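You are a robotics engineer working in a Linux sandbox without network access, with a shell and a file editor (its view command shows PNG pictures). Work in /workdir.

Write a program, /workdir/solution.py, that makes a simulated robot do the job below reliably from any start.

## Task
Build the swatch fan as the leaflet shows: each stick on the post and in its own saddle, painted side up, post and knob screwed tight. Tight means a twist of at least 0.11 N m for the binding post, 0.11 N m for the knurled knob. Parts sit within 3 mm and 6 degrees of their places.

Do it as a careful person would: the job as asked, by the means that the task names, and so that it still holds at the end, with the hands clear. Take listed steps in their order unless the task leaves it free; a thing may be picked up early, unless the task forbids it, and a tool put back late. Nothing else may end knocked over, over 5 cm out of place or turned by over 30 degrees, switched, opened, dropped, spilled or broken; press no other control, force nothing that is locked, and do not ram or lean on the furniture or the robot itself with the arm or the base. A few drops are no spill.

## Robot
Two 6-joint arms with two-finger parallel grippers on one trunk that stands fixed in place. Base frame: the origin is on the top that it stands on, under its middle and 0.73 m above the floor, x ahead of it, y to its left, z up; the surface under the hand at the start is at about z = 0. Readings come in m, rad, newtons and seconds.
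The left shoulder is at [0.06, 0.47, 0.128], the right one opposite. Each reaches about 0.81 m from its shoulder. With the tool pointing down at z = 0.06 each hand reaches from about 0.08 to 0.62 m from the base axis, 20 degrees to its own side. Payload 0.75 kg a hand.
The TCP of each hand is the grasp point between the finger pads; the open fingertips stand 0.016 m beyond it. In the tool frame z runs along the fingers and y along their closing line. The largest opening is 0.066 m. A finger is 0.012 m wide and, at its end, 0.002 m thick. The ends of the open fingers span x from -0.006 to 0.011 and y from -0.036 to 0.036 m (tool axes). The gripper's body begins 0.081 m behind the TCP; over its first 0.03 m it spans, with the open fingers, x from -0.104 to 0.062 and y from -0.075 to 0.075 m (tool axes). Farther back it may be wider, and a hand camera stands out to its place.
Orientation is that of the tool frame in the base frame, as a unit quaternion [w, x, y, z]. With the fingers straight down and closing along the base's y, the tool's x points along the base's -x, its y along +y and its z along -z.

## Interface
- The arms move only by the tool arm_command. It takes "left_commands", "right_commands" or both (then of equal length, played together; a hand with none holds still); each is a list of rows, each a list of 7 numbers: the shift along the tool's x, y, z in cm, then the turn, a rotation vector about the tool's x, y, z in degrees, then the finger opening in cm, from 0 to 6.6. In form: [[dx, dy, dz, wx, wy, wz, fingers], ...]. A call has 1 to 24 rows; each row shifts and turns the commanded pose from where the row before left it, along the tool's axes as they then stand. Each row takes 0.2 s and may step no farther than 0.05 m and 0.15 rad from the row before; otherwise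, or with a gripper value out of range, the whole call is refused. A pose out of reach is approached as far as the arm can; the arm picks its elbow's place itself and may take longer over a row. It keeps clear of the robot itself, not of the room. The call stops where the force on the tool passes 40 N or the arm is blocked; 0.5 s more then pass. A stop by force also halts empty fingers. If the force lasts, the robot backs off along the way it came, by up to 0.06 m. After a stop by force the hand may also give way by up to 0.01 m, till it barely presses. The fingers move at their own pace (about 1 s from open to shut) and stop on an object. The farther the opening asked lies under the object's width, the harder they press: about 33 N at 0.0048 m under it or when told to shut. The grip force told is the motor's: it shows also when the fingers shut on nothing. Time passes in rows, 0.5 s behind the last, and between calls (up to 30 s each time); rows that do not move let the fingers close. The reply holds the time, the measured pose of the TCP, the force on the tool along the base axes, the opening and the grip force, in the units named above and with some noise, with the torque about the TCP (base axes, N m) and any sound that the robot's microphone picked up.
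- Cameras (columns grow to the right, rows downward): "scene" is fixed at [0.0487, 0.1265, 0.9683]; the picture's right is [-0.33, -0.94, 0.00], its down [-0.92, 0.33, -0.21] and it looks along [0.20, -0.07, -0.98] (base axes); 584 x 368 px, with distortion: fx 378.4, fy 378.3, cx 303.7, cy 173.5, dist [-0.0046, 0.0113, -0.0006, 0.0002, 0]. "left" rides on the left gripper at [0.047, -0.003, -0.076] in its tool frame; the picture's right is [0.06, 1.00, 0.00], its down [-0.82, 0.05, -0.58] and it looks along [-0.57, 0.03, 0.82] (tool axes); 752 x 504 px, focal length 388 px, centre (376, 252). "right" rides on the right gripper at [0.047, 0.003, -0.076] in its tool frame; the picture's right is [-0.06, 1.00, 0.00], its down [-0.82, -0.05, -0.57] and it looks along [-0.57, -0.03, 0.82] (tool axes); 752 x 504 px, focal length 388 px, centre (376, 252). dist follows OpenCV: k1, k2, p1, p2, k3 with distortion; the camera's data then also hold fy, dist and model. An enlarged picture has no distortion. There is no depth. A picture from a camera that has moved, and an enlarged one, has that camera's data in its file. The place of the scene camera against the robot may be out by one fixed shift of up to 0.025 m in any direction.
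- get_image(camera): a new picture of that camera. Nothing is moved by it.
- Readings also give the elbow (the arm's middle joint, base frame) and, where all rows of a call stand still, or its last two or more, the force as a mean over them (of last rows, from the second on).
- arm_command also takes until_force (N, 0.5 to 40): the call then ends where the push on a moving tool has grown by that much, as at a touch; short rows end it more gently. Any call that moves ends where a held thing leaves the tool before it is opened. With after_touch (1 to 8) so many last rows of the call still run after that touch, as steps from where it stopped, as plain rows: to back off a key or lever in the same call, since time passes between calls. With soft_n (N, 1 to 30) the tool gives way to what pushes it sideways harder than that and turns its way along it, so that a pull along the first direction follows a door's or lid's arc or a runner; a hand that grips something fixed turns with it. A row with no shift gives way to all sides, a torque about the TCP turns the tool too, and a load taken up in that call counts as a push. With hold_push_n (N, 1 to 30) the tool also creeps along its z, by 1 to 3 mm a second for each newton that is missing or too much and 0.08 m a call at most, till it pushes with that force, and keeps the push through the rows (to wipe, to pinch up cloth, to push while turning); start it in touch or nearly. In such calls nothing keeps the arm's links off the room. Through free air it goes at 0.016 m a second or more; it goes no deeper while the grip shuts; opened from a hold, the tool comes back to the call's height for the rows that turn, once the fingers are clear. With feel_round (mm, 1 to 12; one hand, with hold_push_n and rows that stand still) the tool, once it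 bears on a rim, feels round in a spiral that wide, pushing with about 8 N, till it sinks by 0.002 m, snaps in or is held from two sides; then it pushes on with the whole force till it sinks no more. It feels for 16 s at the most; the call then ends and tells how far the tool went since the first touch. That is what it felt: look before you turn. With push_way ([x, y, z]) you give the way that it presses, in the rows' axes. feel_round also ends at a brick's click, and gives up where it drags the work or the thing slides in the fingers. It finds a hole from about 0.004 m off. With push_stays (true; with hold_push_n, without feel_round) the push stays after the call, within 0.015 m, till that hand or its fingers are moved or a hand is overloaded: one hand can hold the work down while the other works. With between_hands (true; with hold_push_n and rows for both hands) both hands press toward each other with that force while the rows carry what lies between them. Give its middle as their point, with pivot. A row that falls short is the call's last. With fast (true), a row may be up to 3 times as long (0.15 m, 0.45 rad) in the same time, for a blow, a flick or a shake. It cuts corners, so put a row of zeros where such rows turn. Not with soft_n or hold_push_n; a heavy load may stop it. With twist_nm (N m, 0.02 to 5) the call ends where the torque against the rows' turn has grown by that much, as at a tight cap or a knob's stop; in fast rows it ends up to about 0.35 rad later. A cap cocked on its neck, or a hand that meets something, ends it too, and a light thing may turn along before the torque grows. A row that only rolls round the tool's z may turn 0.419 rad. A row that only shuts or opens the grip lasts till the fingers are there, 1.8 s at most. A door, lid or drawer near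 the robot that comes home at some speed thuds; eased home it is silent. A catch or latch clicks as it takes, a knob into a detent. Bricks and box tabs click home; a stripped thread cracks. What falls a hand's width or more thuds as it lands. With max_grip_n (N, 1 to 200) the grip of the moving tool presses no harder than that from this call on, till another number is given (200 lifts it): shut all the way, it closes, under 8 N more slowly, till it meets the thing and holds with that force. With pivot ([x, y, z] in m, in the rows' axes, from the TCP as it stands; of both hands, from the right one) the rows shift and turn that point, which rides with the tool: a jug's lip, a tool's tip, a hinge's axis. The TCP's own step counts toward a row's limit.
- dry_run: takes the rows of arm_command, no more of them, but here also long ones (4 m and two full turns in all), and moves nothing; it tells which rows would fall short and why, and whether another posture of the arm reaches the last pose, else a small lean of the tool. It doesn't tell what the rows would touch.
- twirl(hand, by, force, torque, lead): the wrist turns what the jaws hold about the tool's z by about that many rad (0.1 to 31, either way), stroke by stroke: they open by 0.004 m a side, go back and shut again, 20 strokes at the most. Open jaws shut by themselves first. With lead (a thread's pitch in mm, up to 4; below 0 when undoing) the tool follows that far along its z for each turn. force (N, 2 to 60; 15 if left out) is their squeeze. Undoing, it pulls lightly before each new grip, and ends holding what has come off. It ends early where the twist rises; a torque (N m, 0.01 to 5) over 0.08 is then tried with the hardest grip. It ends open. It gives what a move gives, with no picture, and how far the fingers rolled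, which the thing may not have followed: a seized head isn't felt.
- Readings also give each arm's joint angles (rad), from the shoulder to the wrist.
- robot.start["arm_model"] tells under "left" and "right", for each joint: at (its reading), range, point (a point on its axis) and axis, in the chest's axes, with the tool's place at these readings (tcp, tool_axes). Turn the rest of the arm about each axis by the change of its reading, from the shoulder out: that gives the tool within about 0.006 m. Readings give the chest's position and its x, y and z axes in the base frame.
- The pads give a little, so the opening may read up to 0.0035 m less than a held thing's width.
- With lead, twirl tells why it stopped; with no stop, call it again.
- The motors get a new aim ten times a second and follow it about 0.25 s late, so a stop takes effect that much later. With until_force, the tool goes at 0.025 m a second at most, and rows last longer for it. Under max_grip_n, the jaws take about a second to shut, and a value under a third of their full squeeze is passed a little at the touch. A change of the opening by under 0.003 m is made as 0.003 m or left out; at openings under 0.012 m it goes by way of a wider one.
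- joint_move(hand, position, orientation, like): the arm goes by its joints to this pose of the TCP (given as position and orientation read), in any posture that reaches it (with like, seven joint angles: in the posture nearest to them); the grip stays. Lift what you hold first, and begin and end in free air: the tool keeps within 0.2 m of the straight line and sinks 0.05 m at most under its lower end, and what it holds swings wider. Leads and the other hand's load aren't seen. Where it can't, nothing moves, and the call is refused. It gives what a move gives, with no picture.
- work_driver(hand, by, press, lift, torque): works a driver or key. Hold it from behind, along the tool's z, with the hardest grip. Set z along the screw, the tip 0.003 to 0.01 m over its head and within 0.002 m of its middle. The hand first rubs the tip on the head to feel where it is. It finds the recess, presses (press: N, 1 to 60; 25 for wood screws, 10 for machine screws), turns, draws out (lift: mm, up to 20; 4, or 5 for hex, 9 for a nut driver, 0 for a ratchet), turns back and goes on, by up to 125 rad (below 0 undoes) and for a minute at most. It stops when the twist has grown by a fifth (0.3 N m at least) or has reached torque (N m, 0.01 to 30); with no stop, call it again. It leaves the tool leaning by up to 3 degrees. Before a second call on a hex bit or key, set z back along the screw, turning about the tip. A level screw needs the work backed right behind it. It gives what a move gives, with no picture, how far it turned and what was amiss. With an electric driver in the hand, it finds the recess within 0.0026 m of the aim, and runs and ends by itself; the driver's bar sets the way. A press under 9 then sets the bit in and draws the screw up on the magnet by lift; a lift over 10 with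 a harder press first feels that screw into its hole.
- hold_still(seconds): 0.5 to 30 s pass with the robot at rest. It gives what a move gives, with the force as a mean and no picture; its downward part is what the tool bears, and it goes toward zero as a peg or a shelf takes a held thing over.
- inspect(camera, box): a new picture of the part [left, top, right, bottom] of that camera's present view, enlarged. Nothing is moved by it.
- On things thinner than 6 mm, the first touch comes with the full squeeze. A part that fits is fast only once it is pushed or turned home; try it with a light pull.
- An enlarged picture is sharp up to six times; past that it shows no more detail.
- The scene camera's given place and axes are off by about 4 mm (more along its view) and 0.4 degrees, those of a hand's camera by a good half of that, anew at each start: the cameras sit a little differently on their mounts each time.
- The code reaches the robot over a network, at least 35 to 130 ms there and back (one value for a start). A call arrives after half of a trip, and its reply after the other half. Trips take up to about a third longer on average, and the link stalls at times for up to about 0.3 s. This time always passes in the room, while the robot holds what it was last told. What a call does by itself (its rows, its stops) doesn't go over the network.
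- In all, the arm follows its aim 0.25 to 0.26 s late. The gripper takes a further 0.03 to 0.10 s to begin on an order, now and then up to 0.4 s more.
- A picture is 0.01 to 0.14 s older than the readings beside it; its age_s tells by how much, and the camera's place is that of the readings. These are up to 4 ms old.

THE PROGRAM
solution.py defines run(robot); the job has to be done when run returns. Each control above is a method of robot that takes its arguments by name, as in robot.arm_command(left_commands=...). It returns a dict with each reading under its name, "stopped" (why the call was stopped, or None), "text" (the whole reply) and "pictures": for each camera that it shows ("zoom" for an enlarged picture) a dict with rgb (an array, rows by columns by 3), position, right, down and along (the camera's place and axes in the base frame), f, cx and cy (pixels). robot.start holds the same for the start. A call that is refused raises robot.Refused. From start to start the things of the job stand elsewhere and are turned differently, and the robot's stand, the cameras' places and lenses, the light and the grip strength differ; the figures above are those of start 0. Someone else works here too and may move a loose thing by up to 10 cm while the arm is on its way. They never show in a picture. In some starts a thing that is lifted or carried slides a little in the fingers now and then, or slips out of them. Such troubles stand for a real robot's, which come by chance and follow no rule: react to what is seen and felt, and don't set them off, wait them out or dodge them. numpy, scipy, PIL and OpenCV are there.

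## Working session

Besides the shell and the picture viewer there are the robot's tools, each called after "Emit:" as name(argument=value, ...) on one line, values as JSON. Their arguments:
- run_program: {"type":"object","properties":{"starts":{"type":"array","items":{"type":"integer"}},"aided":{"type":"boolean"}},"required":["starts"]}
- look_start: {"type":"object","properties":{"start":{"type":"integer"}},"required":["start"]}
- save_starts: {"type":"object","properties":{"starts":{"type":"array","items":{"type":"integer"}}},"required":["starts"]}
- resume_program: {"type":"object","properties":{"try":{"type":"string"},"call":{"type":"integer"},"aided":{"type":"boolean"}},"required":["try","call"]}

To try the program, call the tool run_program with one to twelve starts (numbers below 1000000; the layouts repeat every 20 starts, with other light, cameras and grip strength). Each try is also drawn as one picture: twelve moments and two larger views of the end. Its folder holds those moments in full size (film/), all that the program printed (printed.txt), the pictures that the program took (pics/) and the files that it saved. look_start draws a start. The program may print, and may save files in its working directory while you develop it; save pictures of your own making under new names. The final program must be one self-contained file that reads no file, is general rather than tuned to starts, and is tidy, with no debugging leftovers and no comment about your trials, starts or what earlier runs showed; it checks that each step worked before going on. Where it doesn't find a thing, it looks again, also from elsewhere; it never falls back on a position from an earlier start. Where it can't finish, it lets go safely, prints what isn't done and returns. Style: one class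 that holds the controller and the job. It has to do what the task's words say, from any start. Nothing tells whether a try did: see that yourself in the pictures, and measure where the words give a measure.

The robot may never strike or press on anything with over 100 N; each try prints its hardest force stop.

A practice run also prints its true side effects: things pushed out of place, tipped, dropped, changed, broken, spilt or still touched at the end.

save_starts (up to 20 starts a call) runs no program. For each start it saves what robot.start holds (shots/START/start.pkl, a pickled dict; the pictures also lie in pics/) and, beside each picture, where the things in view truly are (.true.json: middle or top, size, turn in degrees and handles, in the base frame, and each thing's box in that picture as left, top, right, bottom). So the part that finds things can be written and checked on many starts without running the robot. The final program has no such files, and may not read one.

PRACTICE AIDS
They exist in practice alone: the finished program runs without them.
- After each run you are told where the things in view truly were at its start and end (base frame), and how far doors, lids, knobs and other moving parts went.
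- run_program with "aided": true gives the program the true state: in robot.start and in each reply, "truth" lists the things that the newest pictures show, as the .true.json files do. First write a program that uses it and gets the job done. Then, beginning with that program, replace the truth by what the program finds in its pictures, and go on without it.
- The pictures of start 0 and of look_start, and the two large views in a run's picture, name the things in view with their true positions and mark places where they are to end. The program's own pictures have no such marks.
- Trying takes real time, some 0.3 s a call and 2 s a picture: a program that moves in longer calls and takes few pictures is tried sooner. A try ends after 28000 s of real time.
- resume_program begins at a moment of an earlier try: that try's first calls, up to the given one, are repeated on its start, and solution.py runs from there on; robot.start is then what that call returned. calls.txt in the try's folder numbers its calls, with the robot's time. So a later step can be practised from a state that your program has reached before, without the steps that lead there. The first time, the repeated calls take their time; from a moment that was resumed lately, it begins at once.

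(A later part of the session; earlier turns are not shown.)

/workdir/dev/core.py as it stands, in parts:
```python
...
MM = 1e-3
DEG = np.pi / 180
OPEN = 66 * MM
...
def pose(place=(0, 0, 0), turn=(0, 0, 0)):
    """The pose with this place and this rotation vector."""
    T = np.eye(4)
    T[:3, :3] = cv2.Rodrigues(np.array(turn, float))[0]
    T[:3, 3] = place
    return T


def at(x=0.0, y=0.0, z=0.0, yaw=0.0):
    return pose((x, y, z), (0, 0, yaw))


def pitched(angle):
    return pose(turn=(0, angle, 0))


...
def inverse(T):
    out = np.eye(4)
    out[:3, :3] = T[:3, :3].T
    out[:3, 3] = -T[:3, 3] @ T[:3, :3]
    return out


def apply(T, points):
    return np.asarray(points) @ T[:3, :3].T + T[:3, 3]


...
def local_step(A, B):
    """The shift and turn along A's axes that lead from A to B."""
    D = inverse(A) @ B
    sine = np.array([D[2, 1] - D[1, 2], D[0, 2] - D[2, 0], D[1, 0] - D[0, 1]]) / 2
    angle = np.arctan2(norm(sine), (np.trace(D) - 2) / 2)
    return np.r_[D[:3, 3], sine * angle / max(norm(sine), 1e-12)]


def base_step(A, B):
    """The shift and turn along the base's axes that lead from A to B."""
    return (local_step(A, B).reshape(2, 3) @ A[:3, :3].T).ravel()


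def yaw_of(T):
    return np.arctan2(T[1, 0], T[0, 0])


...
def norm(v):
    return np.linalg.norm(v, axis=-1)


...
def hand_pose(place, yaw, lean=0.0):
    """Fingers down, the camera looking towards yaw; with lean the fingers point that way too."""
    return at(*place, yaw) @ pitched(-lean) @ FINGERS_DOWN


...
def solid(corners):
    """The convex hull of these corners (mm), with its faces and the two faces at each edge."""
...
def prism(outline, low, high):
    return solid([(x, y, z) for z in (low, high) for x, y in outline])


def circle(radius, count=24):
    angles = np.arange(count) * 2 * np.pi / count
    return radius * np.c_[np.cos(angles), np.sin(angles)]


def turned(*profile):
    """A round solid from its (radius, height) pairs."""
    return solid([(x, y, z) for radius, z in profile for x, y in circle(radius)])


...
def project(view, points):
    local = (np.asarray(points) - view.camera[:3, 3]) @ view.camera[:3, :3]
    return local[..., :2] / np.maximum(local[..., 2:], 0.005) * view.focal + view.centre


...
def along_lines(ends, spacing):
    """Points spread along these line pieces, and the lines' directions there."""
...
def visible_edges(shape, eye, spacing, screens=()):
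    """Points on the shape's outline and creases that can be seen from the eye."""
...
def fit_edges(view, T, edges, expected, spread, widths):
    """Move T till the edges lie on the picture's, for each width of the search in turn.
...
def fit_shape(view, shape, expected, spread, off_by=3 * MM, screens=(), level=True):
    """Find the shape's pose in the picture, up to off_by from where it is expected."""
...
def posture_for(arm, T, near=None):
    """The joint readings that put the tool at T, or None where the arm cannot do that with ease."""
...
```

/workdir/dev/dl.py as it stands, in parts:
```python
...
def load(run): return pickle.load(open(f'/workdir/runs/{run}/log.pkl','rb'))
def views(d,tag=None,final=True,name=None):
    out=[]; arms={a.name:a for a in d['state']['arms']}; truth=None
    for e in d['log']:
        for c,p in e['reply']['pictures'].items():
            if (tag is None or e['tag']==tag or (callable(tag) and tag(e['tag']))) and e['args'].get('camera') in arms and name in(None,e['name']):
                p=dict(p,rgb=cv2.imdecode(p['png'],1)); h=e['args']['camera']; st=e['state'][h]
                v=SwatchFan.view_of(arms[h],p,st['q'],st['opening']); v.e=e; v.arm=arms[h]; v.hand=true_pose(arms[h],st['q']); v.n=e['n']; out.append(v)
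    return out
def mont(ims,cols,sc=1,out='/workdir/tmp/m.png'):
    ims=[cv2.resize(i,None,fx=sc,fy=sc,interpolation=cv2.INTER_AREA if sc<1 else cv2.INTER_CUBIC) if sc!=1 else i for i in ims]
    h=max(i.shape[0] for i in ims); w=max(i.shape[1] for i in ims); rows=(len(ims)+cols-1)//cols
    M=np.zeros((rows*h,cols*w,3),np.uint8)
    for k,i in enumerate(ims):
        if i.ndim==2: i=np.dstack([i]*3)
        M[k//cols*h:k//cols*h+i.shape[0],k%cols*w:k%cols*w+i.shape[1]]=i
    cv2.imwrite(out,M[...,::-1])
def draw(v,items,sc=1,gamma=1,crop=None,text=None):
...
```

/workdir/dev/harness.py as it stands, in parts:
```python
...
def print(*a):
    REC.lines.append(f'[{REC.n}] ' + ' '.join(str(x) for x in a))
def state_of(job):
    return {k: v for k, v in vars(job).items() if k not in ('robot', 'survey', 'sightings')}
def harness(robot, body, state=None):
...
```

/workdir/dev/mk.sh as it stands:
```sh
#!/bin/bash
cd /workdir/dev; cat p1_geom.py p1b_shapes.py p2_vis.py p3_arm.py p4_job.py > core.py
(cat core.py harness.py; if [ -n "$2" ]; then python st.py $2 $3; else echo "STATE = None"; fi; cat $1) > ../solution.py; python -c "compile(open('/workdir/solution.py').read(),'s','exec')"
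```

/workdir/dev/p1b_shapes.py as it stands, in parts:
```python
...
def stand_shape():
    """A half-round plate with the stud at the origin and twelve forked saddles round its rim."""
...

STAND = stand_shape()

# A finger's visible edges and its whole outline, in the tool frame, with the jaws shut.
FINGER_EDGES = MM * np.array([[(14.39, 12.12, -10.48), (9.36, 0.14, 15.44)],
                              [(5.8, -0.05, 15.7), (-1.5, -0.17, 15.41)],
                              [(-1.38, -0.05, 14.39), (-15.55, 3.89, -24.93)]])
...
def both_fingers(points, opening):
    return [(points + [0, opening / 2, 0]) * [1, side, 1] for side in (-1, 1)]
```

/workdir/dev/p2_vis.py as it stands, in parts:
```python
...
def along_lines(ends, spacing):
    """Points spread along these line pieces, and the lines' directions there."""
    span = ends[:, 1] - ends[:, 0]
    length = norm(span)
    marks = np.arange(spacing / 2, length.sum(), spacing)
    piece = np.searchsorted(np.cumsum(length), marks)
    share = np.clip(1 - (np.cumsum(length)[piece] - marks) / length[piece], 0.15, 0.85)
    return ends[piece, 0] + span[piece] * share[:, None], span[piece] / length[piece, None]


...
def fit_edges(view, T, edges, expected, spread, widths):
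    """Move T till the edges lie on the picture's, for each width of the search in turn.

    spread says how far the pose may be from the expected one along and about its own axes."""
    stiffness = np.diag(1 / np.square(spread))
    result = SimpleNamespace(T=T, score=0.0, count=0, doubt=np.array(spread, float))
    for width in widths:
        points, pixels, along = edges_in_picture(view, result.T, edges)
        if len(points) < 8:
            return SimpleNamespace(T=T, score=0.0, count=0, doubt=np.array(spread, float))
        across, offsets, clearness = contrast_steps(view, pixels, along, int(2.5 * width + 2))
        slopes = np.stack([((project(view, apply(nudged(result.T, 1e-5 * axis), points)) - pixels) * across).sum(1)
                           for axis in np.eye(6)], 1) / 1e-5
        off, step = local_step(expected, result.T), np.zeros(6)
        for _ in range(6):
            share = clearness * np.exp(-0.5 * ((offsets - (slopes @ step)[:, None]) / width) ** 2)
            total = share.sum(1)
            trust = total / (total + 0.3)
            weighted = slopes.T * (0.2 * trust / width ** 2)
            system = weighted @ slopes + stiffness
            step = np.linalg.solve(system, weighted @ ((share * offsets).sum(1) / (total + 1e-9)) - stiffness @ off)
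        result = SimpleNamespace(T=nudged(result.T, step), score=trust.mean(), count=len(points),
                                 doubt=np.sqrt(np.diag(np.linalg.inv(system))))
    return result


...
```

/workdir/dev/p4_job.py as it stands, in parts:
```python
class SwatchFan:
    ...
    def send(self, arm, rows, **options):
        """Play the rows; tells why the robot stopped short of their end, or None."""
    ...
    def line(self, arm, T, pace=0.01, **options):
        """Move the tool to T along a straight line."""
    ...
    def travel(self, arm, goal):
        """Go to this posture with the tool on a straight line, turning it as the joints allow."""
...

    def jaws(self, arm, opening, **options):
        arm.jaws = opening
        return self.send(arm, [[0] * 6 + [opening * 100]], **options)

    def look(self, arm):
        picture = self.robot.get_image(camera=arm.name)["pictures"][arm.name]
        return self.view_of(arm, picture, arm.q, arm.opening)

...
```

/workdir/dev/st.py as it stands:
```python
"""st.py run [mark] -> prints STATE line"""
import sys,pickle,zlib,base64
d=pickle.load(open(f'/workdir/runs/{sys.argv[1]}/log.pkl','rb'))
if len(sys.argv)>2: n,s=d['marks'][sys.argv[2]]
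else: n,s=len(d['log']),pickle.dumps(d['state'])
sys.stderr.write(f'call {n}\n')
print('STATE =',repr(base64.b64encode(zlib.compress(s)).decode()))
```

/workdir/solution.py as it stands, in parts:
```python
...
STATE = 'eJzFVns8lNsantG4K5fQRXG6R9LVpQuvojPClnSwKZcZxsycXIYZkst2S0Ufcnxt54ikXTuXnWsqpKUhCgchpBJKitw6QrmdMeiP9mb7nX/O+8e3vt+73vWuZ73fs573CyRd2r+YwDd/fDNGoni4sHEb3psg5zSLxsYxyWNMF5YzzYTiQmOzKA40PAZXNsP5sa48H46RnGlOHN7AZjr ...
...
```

View /workdir/tmp/m.png

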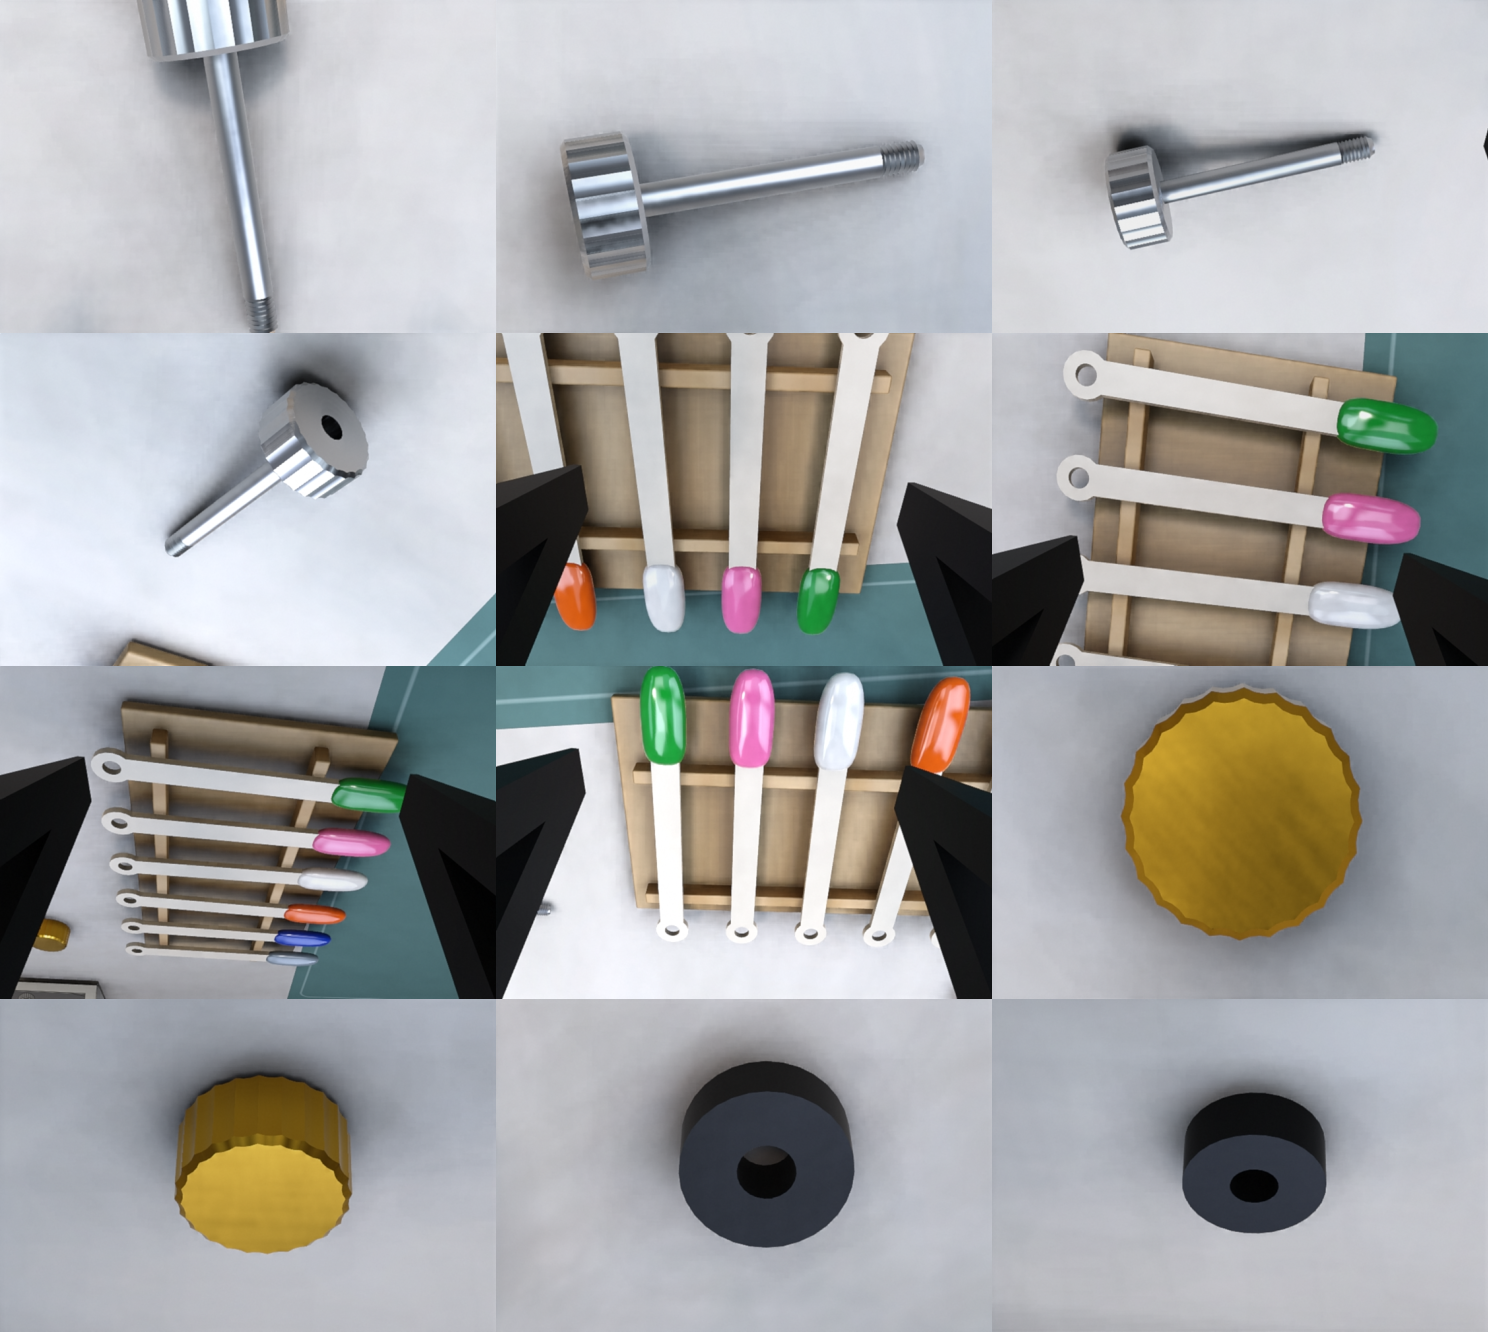

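```bash
cd /workdir/dev; cat > t4.py <<'E'
from dl import *
d=load('011_start0'); W=d['state']['stand']@inverse(at(0.245,0.065))
def stick(k):
    a=np.arange(20)*2*np.pi/20; e=2/k['e']; o=np.c_[np.sign(np.cos(a))*abs(np.cos(a))**e,np.sign(np.sin(a))*abs(np.sin(a))**e]
    c=(k['n0']+k['n1'])/2; h=[(k['n1']-k['n0'])/2,k['nw']]
    nail=solid([(c+x*s,y*s,z) for s,z in((1,k['nz']),(.85,k['nz']+1.5),(.4,5.2)) for x,y in o*h])
    return [turned((k['R'],0),(k['R'],k['t'])),turned((k['r'],k['t']),(k['r'],k['t']+.02)),prism([(6,k['w']),(6,-k['w']),(k['n0']+2,k['w2']),(k['n0']+2,-k['w2'])],0,k['t']),nail]
def post(k): return [turned((k['R']-k['c'],0),(k['R'],k['c']),(k['R'],k['h']-k['c']),(k['R']-k['c'],k['h'])),turned((k['r'],k['h']),(k['r'],k['th'])),turned((k['r']-.1,k['th']),(k['r']-.1,k['L']-k['tc']),(k['tr'],k['L']))]
def knob(k): return [turned((k['R']-k['c'],0),(k['R'],k['c']),(k['R'],k['h']-k['c']),(k['R']-k['c'],k['h']))]
def collar(k): return [turned((k['R'],0),(k['R'],k['h'])),turned((k['r'],k['h']),(k['r'],k['h']+.02))]
def opt(tag,fn,k,Ts,fixed=(),sp=[2*MM]*3+[1*DEG]*3):
    V=views(d,tag,name='inspect'); sh=fn(k); P=[(v,fit_shape(v,sh,T,sp,4*MM).T) for v in V for T in Ts]
    def score(k):
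        sh=fn(k); tot=0
        for v,T in P:
            e=visible_edges(sh,apply(inverse(T),v.camera[:3,3]),0.7*MM); r=fit_edges(v,T,e,T,[1*MM,1*MM,.5*MM]+[.4*DEG]*3,(2,1.2)); tot+=r.score
        return tot/len(P)
    for st in(.8,.4,.2,.1):
        for n in k:
            if n in fixed: continue
            c=[dict(k,**{n:k[n]+s*st}) for s in(0,-1,1)]; k=c[int(np.argmax([score(x) for x in c]))]
        sh=fn(k); P=[(v,fit_shape(v,sh,T,[1*MM]*3+[.5*DEG]*3,1*MM).T) for v,T in P]
    print(tag,{a:round(b,2) for a,b in k.items()},score(k))
    for v,T in P: print('  ',local_step(Ts[0],T)/U)
    return [draw(v,[(sh,T) for w,T in P if w is v]) for v in V]
S=lambda x,y,a:W@at(x,y,0.015,a*DEG)@at(-0.0595)
im=opt('stick',stick,dict(R=8.5,r=3.7,t=3,w=5.8,w2=5.8,n0=94,n1=127.5,nw=8,nz=1.5,e=3),[S(.279,.329,84),S(.245,.333,83)])
im2=opt('post',post,dict(R=12.5,c=.6,h=12,r=3,th=61,L=68,tc=1.2,tr=2),[W@at(.14,.286,.009,-27*DEG)@pitched(100*DEG)@at(z=-.034)@at(z=0.0)],sp=[4*MM]*3+[3*DEG]*3)
im3=opt('knob',knob,dict(R=12.8,c=.8,h=14),[W@at(.415,.192)],sp=[2*MM]*2+[.5*MM]+[.5*DEG]*3)
im4=opt('collar',collar,dict(R=11,r=3.7,h=9),[W@at(.435,.037)],sp=[2*MM]*2+[.5*MM]+[.5*DEG]*3)
mont([im[1],im[2],im2[1],im2[3],im3[1],im4[0]],2,1)
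E
time python t4.py
```

```text
stick {'R': 8.3, 'r': 3.8, 't': 2.4, 'w': 5.8, 'w2': 5.7, 'n0': 92.5, 'n1': 128.6, 'nw': 8.7, 'nz': 2.0, 'e': 3.3} 0.6652903850190088
   [-1.06 -0.3  -3.24 -0.08 -2.45  0.41]
   [-1.3  36.45 -3.72  1.23 -1.04 -0.81]
   [-1.61 -0.41 -2.18  2.33 -1.    0.39]
   [-1.64 35.3  -1.21 -1.57 -1.07 -0.88]
   [-1.01 -0.48  1.9  -0.29 -0.88  1.28]
   [-2.   32.95 -0.08 -0.5  -0.57 -0.25]
   [-3.01 -1.2  -1.03  0.26 -0.52  0.47]
   [-3.09 34.81 -0.6   1.71  0.33 -0.51]
post {'R': 12.5, 'c': 0.1, 'h': 11.6, 'r': 2.3, 'th': 61.4, 'L': 66.8, 'tc': 0.1, 'tr': 2.1} 0.3173687348999773
   [ 1.07  0.58  0.47 -0.19  0.39 -0.03]
   [ 4.11 -1.11  1.27 -1.84 -0.89  1.09]
   [-0.12 -1.72 -0.1  -2.99  0.21 -0.08]
   [ -3.17 -10.62  -1.86  -5.86   3.62   0.24]
knob {'R': 12.9, 'c': 1.0, 'h': 14.8} 0.5451163122267866
   [1.64 2.14 1.72 0.09 0.28 3.22]
   [-3.9   1.58  2.72 -0.2   0.36  2.45]
collar {'R': 11.0, 'r': 3.7, 'h': 9.0} 0.7456642256105179
   [-0.37  3.17  0.79  0.03 -0.02  1.02]
   [-0.97  2.18  0.55  0.36 -0.02  0.39]
real	0m16.823s
user	0m16.465s
sys	0m0.410s
```

View /workdir/tmp/m.png

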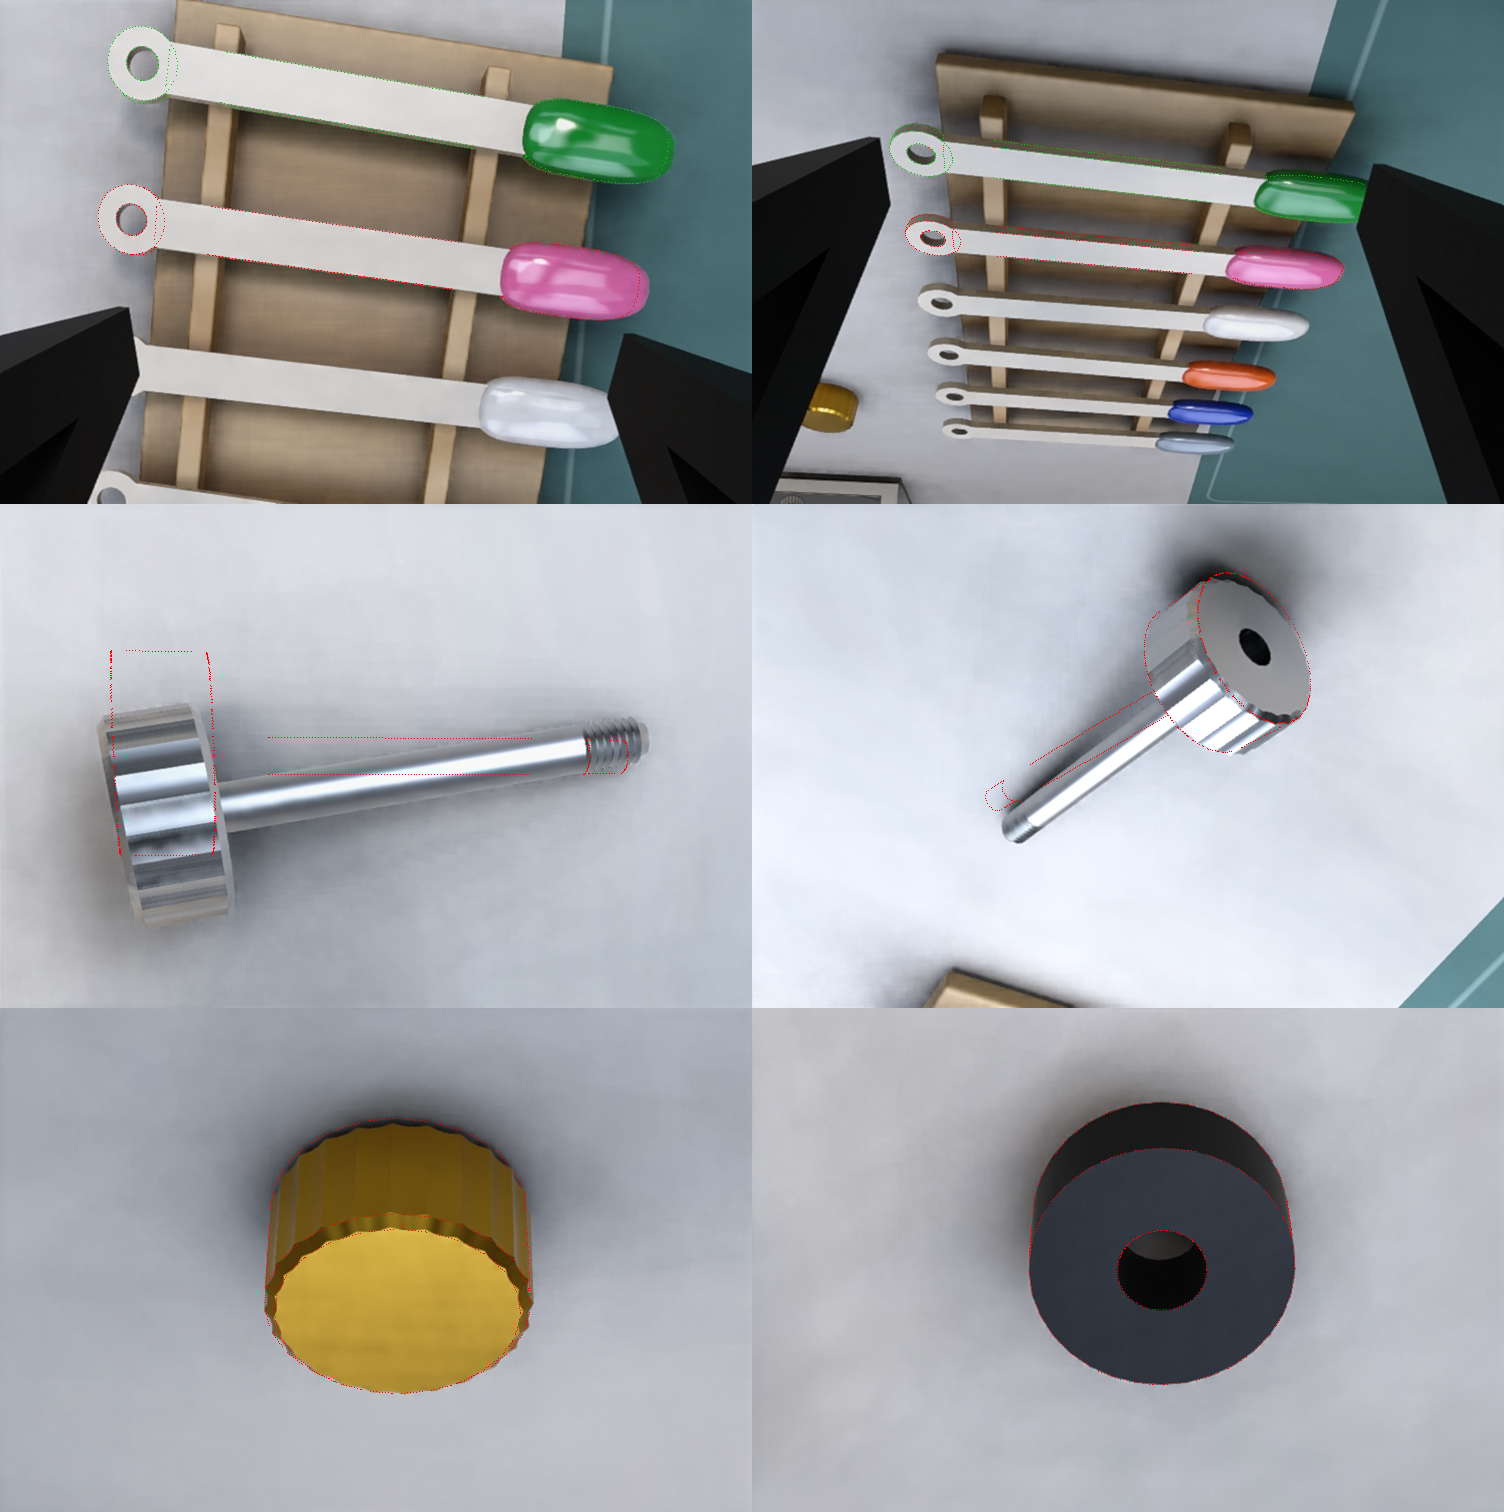

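```bash
cd /workdir/dev; python - <<'E'
s=open('t4.py').read()
s=s[:s.index('S=lambda')]+'''
T0=W@at(.14,.286,.009,-17*DEG)@pitched(100*DEG)@at(z=-.034)
im2=opt('post',post,dict(R=12.3,c=.8,h=12,r=3,th=61,L=68,tc=1.2,tr=1.8),[T0],sp=[1*MM,3*MM,3*MM]+[2*DEG,.5*DEG,.1*DEG],fixed=('L','r'))
im3=opt('knob',knob,dict(R=12.8,c=.8,h=14),[W@at(.415,.192)],sp=[2*MM]*2+[.2*MM]+[.2*DEG]*3,fixed=('h',))
mont([im2[1][100:460],im2[2][100:460],im2[3][50:410],im2[0][:360]],2,1)
'''
open('t5.py','w').write(s)
E
time python t5.py
```

```text
post {'R': 12.8, 'c': 1.0, 'h': 12.2, 'r': 3, 'th': 61.6, 'L': 68, 'tc': 1.2, 'tr': 0.4} 0.5671485637166818
   [-0.66 -2.78  0.13 -0.99  0.09 -0.26]
   [-1.26 -3.81  0.2  -0.96  0.39  0.22]
   [-1.99 -1.72  0.33 -0.86  0.08 -0.18]
   [-1.48 -3.71 -1.95 -0.72 -0.14  1.11]
knob {'R': 13.3, 'c': 0.0, 'h': 14} 0.48904732323716815
   [ 1.27  1.64 -3.55  0.06  0.34  2.29]
   [ 0.81  1.8  -1.65  0.07  0.02  0.54]
real	0m4.654s
user	0m4.612s
sys	0m0.198s
```

View /workdir/tmp/m.png

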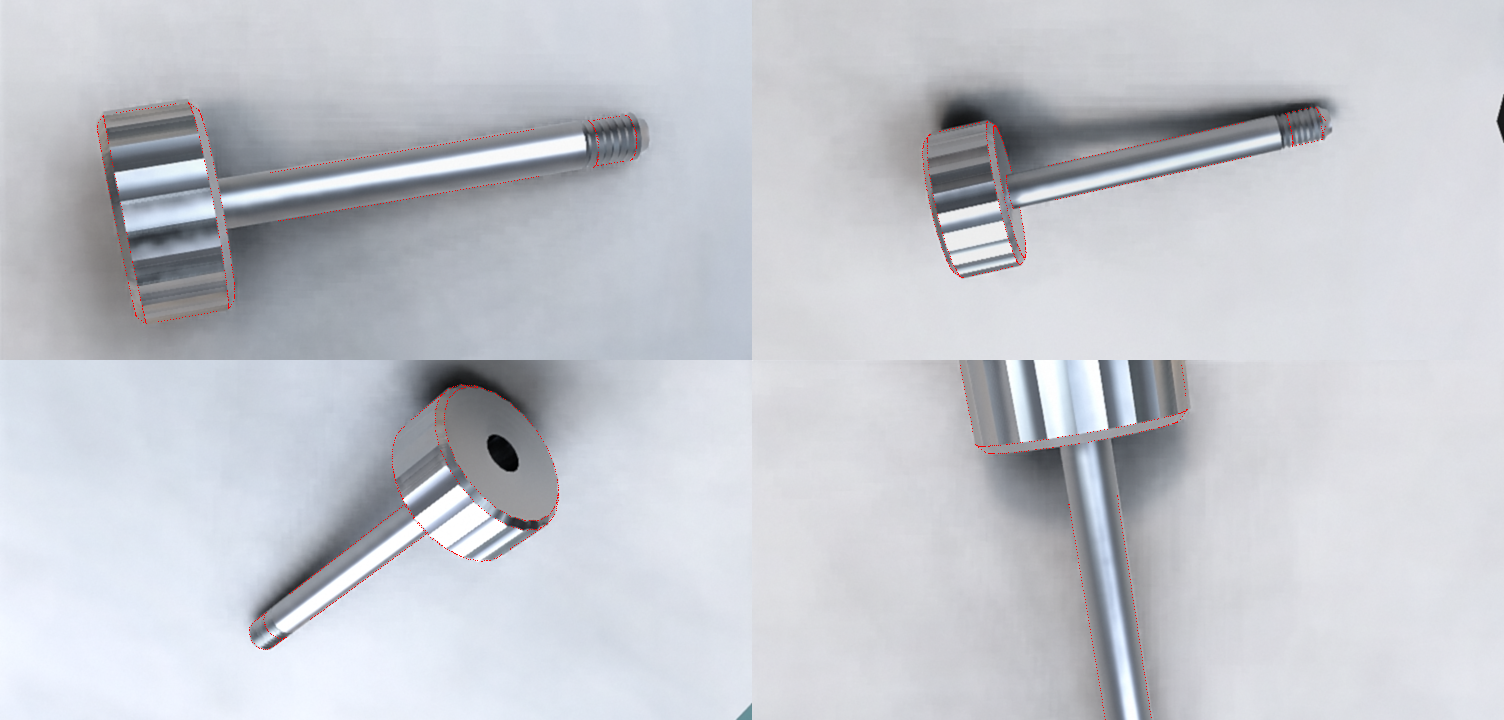

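```bash
cd /workdir/dev; python - <<'E'
s=open('p2_vis.py').read()
s=s.replace("share = np.clip(1 - (np.cumsum(length)[piece] - marks) / length[piece], 0.15, 0.85)","share = 1 - (np.cumsum(length)[piece] - marks) / length[piece]")
s=s.replace('''        off, step = local_step(expected, result.T), np.zeros(6)
''','''        off, step = local_step(expected, result.T), np.zeros(6)
        shape_error = 0.25 * MM * view.focal / norm(apply(result.T, points.mean(0)) - view.camera[:3, 3])
        variance = 5 * width ** 2 + len(points) / 10 * shape_error ** 2
''').replace("weighted = slopes.T * (0.2 * trust / width ** 2)","weighted = slopes.T * (trust / variance)")
open('p2_vis.py','w').write(s)
s=open('p1b_shapes.py').read()
s=s.replace('''STAND = stand_shape()
''','''def stick_shape():
    """The ring's hole is at the origin, the underside at z = 0 and the nail along x."""
    oval = np.sign(circle(1, 20)) * abs(circle(1, 20)) ** 0.6 * (17.8, 8.5)
    nail = solid([(109.7 + x * size, y * size, z) for size, z in ((1, 2), (0.85, 3.5), (0.4, 5.2)) for x, y in oval])
    seam = prism([(x, y) for x in (4.6, 9.5) for y in (-5.5, 5.5)], 2, 3.3)
    seam.ends, seam.sides, seam.sharp = seam.ends[:0], seam.sides[:0], seam.sharp[:0]
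    return [turned((8.4, 0), (8.4, 3)), turned((3.7, 3), (3.7, 3.02)), seam, nail,
            prism([(x, y) for x in (6, 94) for y in (-5.75, 5.75)], 0, 3)]


STAND, STICK = stand_shape(), stick_shape()
POST = [turned((11.5, 0), (12.5, 1), (12.5, 11), (11.5, 12)), turned((3, 12), (3, 61)),
        turned((2.9, 61), (2.9, 66.7), (1.8, 68))]
COLLAR = [turned((11, 0), (11, 9)), turned((3.7, 9), (3.7, 9.02))]
KNOB = [turned((11.8, 0), (12.8, 1), (12.8, 13), (11.8, 14))]
LYING = at(z=12.9 * MM) @ pitched(99.5 * DEG)       # the post on its side, its tip towards x
FINGERTIP = pose((2.5 * MM, 0, 15.6 * MM))
''')
open('p1b_shapes.py','w').write(s)
s=open('p4_job.py').read()
s=s.replace('''    def jaws(self''','''    def settle(self, arm, T, within=0.6 * MM, tries=8):
        """Correct the tool's pose in small moves till it rests at T."""
        for _ in range(tries):
            miss = base_step(arm.hand, T)
            print('   settle', miss / np.repeat([MM, DEG], 3))
            if norm(miss[:3]) < within and norm(miss[3:]) < 0.6 * DEG:
                return True
            self.line(arm, T)
        return False

    def jaws(self''')
open('p4_job.py','w').write(s)
E
cat > e3.py <<'E'
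def body(job, rec):
    L,R=job.arms; W=job.stand@inverse(at(0.245,0.065)); arm=L
    P=W@at(.14,.286,0,-18*DEG)@at(-0.034,-0.003)@LYING
    yaw=yaw_of(P@inverse(LYING)); G=0.050
    def tips(P,z): 
        g=apply(P,(0,0,G)); return hand_pose((g[0],g[1],z),yaw_of(P@inverse(LYING)))@inverse(FINGERTIP)
    job.travel(arm,posture_for(arm,tips(P,0.13))); job.line(arm,at(-0.012)@tips(P,0.06)); job.jaws(arm,OPEN)
    rec.tag='lying'; v=job.look(arm); f=fit_shape(v,POST,P,[.7*MM,4*MM,4*MM,4*DEG,.5*DEG,.1*DEG],5*MM); print('post',f.score,local_step(P,f.T)/np.repeat([MM,DEG],3)); P=f.T
    job.jaws(arm,0.022)
    job.line(arm,tips(P,0.012)); job.settle(arm,tips(P,0.012),1*MM); job.line(arm,tips(P,0.001)); job.settle(arm,tips(P,0.001),.8*MM)
    rec.tag='grip'; job.look(arm)
    print(job.jaws(arm,0.0,max_grip_n=3),arm.opening,arm.squeeze); job.look(arm); rec.marks['grip']=(72+rec.n,pickle.dumps(state_of(job)))
    T0=arm.hand.copy(); u=at(yaw=yaw)[:3,0]
    for a in (25,50,75,90):
        T=pose(-u*0.045*(1-np.cos(a*DEG))+[0,0,0.05*np.sin(a*DEG)+(0.02 if a==90 else 0)])@T0
        print(a,job.line(arm,T),arm.opening,arm.squeeze); job.look(arm)
    rec.tag='light'
    for n in (2,1):
        print(n,job.send(arm,[[0]*6+[0.0]]*5,max_grip_n=n),arm.opening,arm.squeeze); job.look(arm)
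    print(job.send(arm,[[0,0,-.8,0,0,0,0.0],[0,0,.8,0,0,0,0.0]]*3),arm.opening,arm.squeeze); job.look(arm)
def run(robot): harness(robot, body, STATE)
E
./mk.sh e3.py 010_start0
```

```text
call 72
```

Emit:
resume_program(try="010_start0", call=72, aided=true)

```text
start 0: the program ran to its end; ended at 160 s after 33 calls; force stops 0; side effects: none; picture: runs/012_start0/film.png
truly, at the start (base frame, m): swatch stick middle [0.25, -0.166, 0.018], turned -74.0 degrees; swatch stick middle [0.35, 0.322, 0.018], turned 83.0 degrees; swatch stick middle [0.352, -0.139, 0.018], turned -74.0 degrees; swatch stick middle [0.245, 0.333, 0.018], turned 83.0 degrees; swatch stick middle [0.181, -0.184, 0.018], turned -76.0 degrees; swatch stick middle [0.384, 0.319, 0.018], turned 84.0 degrees; swatch stick middle [0.282, -0.157, 0.018], turned -76.0 degrees; swatch stick middle [0.279, 0.329, 0.018], turned 84.0 degrees; swatch stick middle [0.216, -0.175, 0.018], turned -75.0 degrees; swatch stick middle [0.417, 0.316, 0.018], turned 85.0 degrees; swatch stick middle [0.313, 0.326, 0.018], turned 85.0 degrees; swatch stick middle [0.317, -0.148, 0.018], turned -75.0 degrees; spacer collar middle [0.435, 0.037, 0.005], turned -106.0 degrees; binding post middle [0.14, 0.286, 0.009], turned 63.0 degrees; knurled knob middle [0.415, 0.192, 0.007], turned 21.0 degrees; fan stand middle [0.275, 0.065, 0.032], turned -90.0 degrees
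truly, at the end (base frame, m): swatch stick middle [0.25, -0.166, 0.018], turned -74.0 degrees; swatch stick middle [0.35, 0.322, 0.018], turned 83.0 degrees; swatch stick middle [0.352, -0.139, 0.018], turned -74.0 degrees; swatch stick middle [0.245, 0.333, 0.018], turned 83.0 degrees; swatch stick middle [0.181, -0.184, 0.018], turned -76.0 degrees; swatch stick middle [0.384, 0.319, 0.018], turned 84.0 degrees; swatch stick middle [0.282, -0.157, 0.018], turned -76.0 degrees; swatch stick middle [0.279, 0.329, 0.018], turned 84.0 degrees; swatch stick middle [0.216, -0.175, 0.018], turned -75.0 degrees; swatch stick middle [0.417, 0.316, 0.018], turned 85.0 degrees; swatch stick middle [0.313, 0.326, 0.018], turned 85.0 degrees; swatch stick middle [0.317, -0.148, 0.018], turned -75.0 degrees; spacer collar middle [0.435, 0.037, 0.005], turned -106.0 degrees; binding post middle [0.14, 0.286, 0.009], turned 63.0 degrees; knurled knob middle [0.415, 0.192, 0.007], turned 21.0 degrees; stick rest middle [0.331, 0.322, 0.008], turned -96.0 degrees
calls 33 cpu 1
```

```bash
cd /workdir/dev; cat ../runs/012_start0/out.txt; cat > sh.py <<'E'
# sh.py run cols scale [tags] : contact sheet of the hand pictures
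from dl import *
d=load(sys.argv[1]); tags=sys.argv[4].split(',') if len(sys.argv)>4 and sys.argv[4]!='-' else None
V=[v for v in views(d) if tags is None or v.e['tag'] in tags or str(v.n) in tags]
box=eval(sys.argv[5]) if len(sys.argv)>5 else (0,0,752,504)
ims=[]
for v in V:
    im=v.rgb[box[1]:box[3],box[0]:box[2]].copy(); cv2.putText(im,f"{v.n} {v.e['tag']}",(4,22),0,.7,(255,0,0),2); ims.append(im)
mont(ims,int(sys.argv[2]),float(sys.argv[3]))
E
python sh.py 012_start0 5 0.8 - "(200,0,560,330)"
```

```text
[4] post 0.39903663303429754 [-0.08  0.09  0.1  -2.11  0.09  0.  ]
[6]    settle [-0.61 -1.08  1.67 -0.13  0.14  0.17]
[7]    settle [-0.17 -0.01 -0.55  0.03 -0.06 -0.17]
[8]    settle [-0.64 -0.01 -3.17  0.    0.11  0.16]
[9]    settle [-0.64 -0.01 -3.17  0.    0.11  0.16]
[10]    settle [-0.64 -0.01 -3.17  0.    0.11  0.16]
[11]    settle [-0.64 -0.01 -3.17  0.    0.11  0.16]
[12]    settle [-0.6  -0.09 -3.14  0.02  0.11  0.16]
[13]    settle [-0.6  -0.09 -3.14  0.02  0.11  0.16]
[14]    settle [-0.6  -0.09 -3.14  0.02  0.11  0.16]
[15]    settle [-0.6  -0.09 -3.14  0.02  0.11  0.16]
[18] None 0.019 5.0
[20] 25 None 0.0004 0.2
[22] 50 None 0.0 0.0
[24] 75 None 0.0 0.2
[26] 90 None 0.0 0.1
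[28] 2 None 0.0 0.0
[30] 1 None 0.0 0.0
[32] None 0.0 0.0
```

View /workdir/tmp/m.png

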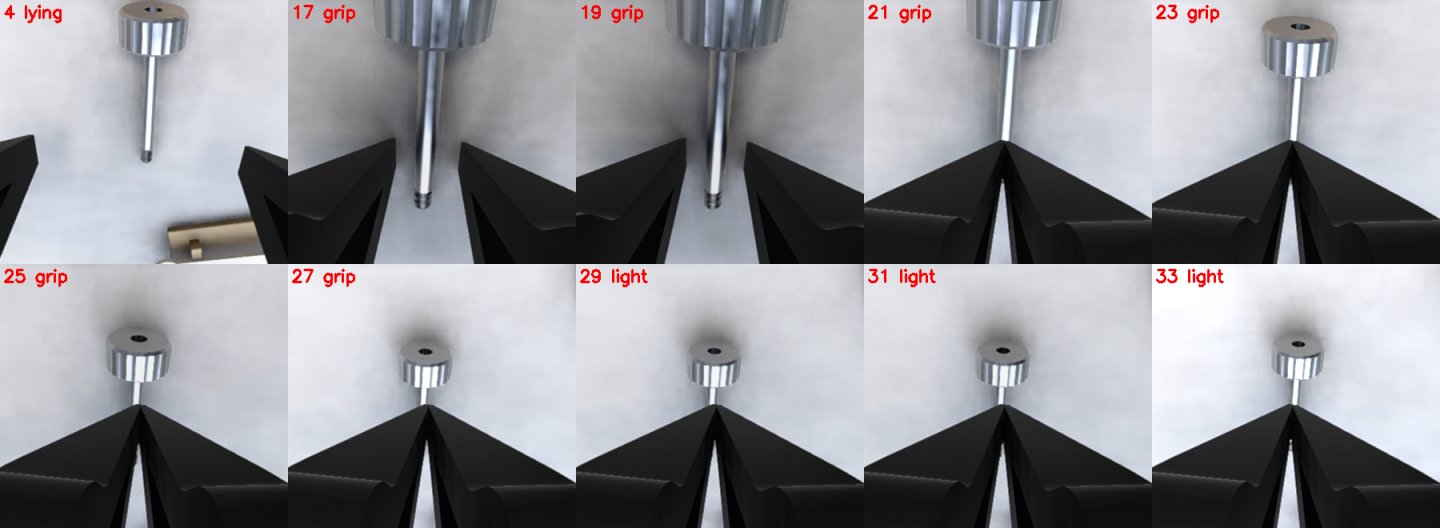

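```bash
cd /workdir/dev; cat > cl.py <<'E'
from dl import *
d=load(sys.argv[1]); a,b=int(sys.argv[2]),int(sys.argv[3])
for e in d['log'][a-1:b]:
    r=e['reply']
    if 'time' not in r: continue
    h=e['args'].get('hand') or ('left' if 'left_commands' in e['args'] else 'right')
    o={k:v for k,v in e['args'].items() if 'commands' not in k and k not in('hand','like','position','orientation')}; n=len(e['args'].get(h+'_commands',[]))
    print(e['n'],e['name'][:5],h[0],n,o,r['time'],(np.array(r[h+'_position'])*1e3).round(1),r[h+'_ft_force'],r[h+'_opening'],r[h+'_finger_force'],r['stopped'],[l for l in r['text'].split('\n') if not l.startswith(('left','right','time','chest','truth'))][:3])
E
python cl.py 012_start0 3 22
```

```text
3 arm_c l 1 {} 131.9 [143.6 273.6  70. ] [2.2, 0.2, 4.3] 0.0661 0.0 None []
5 arm_c l 1 {} 133.5 [142.2 274.7  69. ] [0.7, -2.8, 1.8] 0.0217 0.0 None []
6 arm_c l 5 {} 135.2 [155.2 276.9  22.2] [-0.9, 0.4, 4.0] 0.0217 0.1 None []
7 arm_c l 1 {} 136.1 [154.8 275.8  24.5] [1.2, 0.0, -4.0] 0.0217 0.1 None []
8 arm_c l 2 {} 137.2 [155.  276.   16.2] [-3.2, 6.3, 29.7] 0.0205 0.1 None []
9 arm_c l 1 {} 138.0 [155.  276.   16.2] [-2.4, 6.9, 29.3] 0.0205 0.1 None []
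10 arm_c l 1 {} 138.8 [155.  276.   16.2] [-1.8, 5.6, 29.1] 0.0205 0.1 None []
11 arm_c l 1 {} 139.6 [155.  276.   16.2] [-2.9, 7.2, 28.0] 0.0205 0.0 None []
12 arm_c l 1 {} 140.4 [155.  276.   16.2] [-4.1, 7.5, 28.5] 0.0205 0.1 None []
13 arm_c l 1 {} 141.2 [155.  276.   16.2] [-3.8, 6.6, 28.4] 0.0205 0.0 None []
14 arm_c l 1 {} 142.0 [155.  276.   16.2] [-1.9, 7.1, 29.1] 0.0205 0.2 None []
15 arm_c l 1 {} 142.8 [155.  276.   16.2] [-2.3, 7.2, 27.7] 0.0205 0.0 None []
16 arm_c l 1 {} 143.6 [155.  276.   16.2] [-3.7, 7.8, 28.7] 0.0205 0.0 None []
18 arm_c l 1 {'max_grip_n': 3} 149.3 [154.9 275.2  16.1] [-3.2, 5.7, 27.5] 0.019 5.0 None []
20 arm_c l 3 {} 150.8 [152.  275.7  38.1] [0.8, 0.8, -5.0] 0.0004 0.2 None []
22 arm_c l 3 {} 152.1 [140.9 278.9  55. ] [0.9, -1.4, -4.2] 0.0 0.0 None []
```

```bash
cd /workdir/dev; sed -i 's/LYING = at(z=12.9 \* MM) @ pitched(99.5 \* DEG) /LYING = at(z=14.2 * MM) @ pitched(99.8 * DEG) /' p1b_shapes.py; ./mk.sh e3.py; cat > t6.py <<'E'
from dl import *
d=load('012_start0'); W=d['state']['stand']@inverse(at(0.245,0.065)); P=W@at(.14,.286,0,-18*DEG)@at(-0.034,-0.003)@LYING
ims=[]
for v in views(d)[:6]:
    f=max((fit_shape(v,POST,at(z=z)@P,[5*MM,4*MM,4*MM,3*DEG,.5*DEG,.1*DEG],4*MM) for z in(0,.002,.004,.006)),key=lambda f:f.score)
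    print(v.n,f.score,base_step(P,f.T)/U,f.doubt/U,'tips z',(v.hand@FINGERTIP)[2,3]*1e3)
    im=draw(v,[(POST,f.T)],2)
    e=along_lines(np.concatenate(both_fingers(FINGER_EDGES,v.source[2])),0.7*MM)[0]
    for u,w in ((project(v,apply(v.hand,e))+.5)*2).astype(int):
        if 0<=w<1008 and 0<=u<1504: im[w,u]=(0,255,0)
    ims.append(im[:620,500:1000])
mont([ims[0],ims[1],ims[3]],3)
E
python t6.py
```

```text
4 0.5208419389806059 [-0.35  0.33  4.37  0.31  0.06  1.63] [1.2  0.22 0.39 0.36 0.43 0.1 ] tips z 58.20858327495437
17 0.5116562895881062 [ 0.55 -0.38  3.49  0.29  0.01  1.56] [1.14 0.27 0.51 0.41 0.47 0.1 ] tips z 4.1319269282286335
19 0.4997662159251402 [ 0.99 -0.73  0.36  0.35  0.02  1.89] [1.13 0.3  0.51 0.44 0.47 0.1 ] tips z 4.03750272217978
21 0.43454928235399076 [ 0.56 -0.82  1.88  0.37 -0.11  2.24] [1.67 0.26 0.6  0.56 0.5  0.1 ] tips z 26.077884961429298
23 0.5211088530831813 [-0.19  0.46  4.96  0.26 -0.02  1.46] [1.22 0.21 0.41 0.61 0.45 0.1 ] tips z 43.02178270811632
25 0.4906097861251668 [-0.7   0.01  5.07  0.22 -0.05  1.28] [1.37 0.21 0.71 1.01 0.48 0.1 ] tips z 52.89130065023364
```

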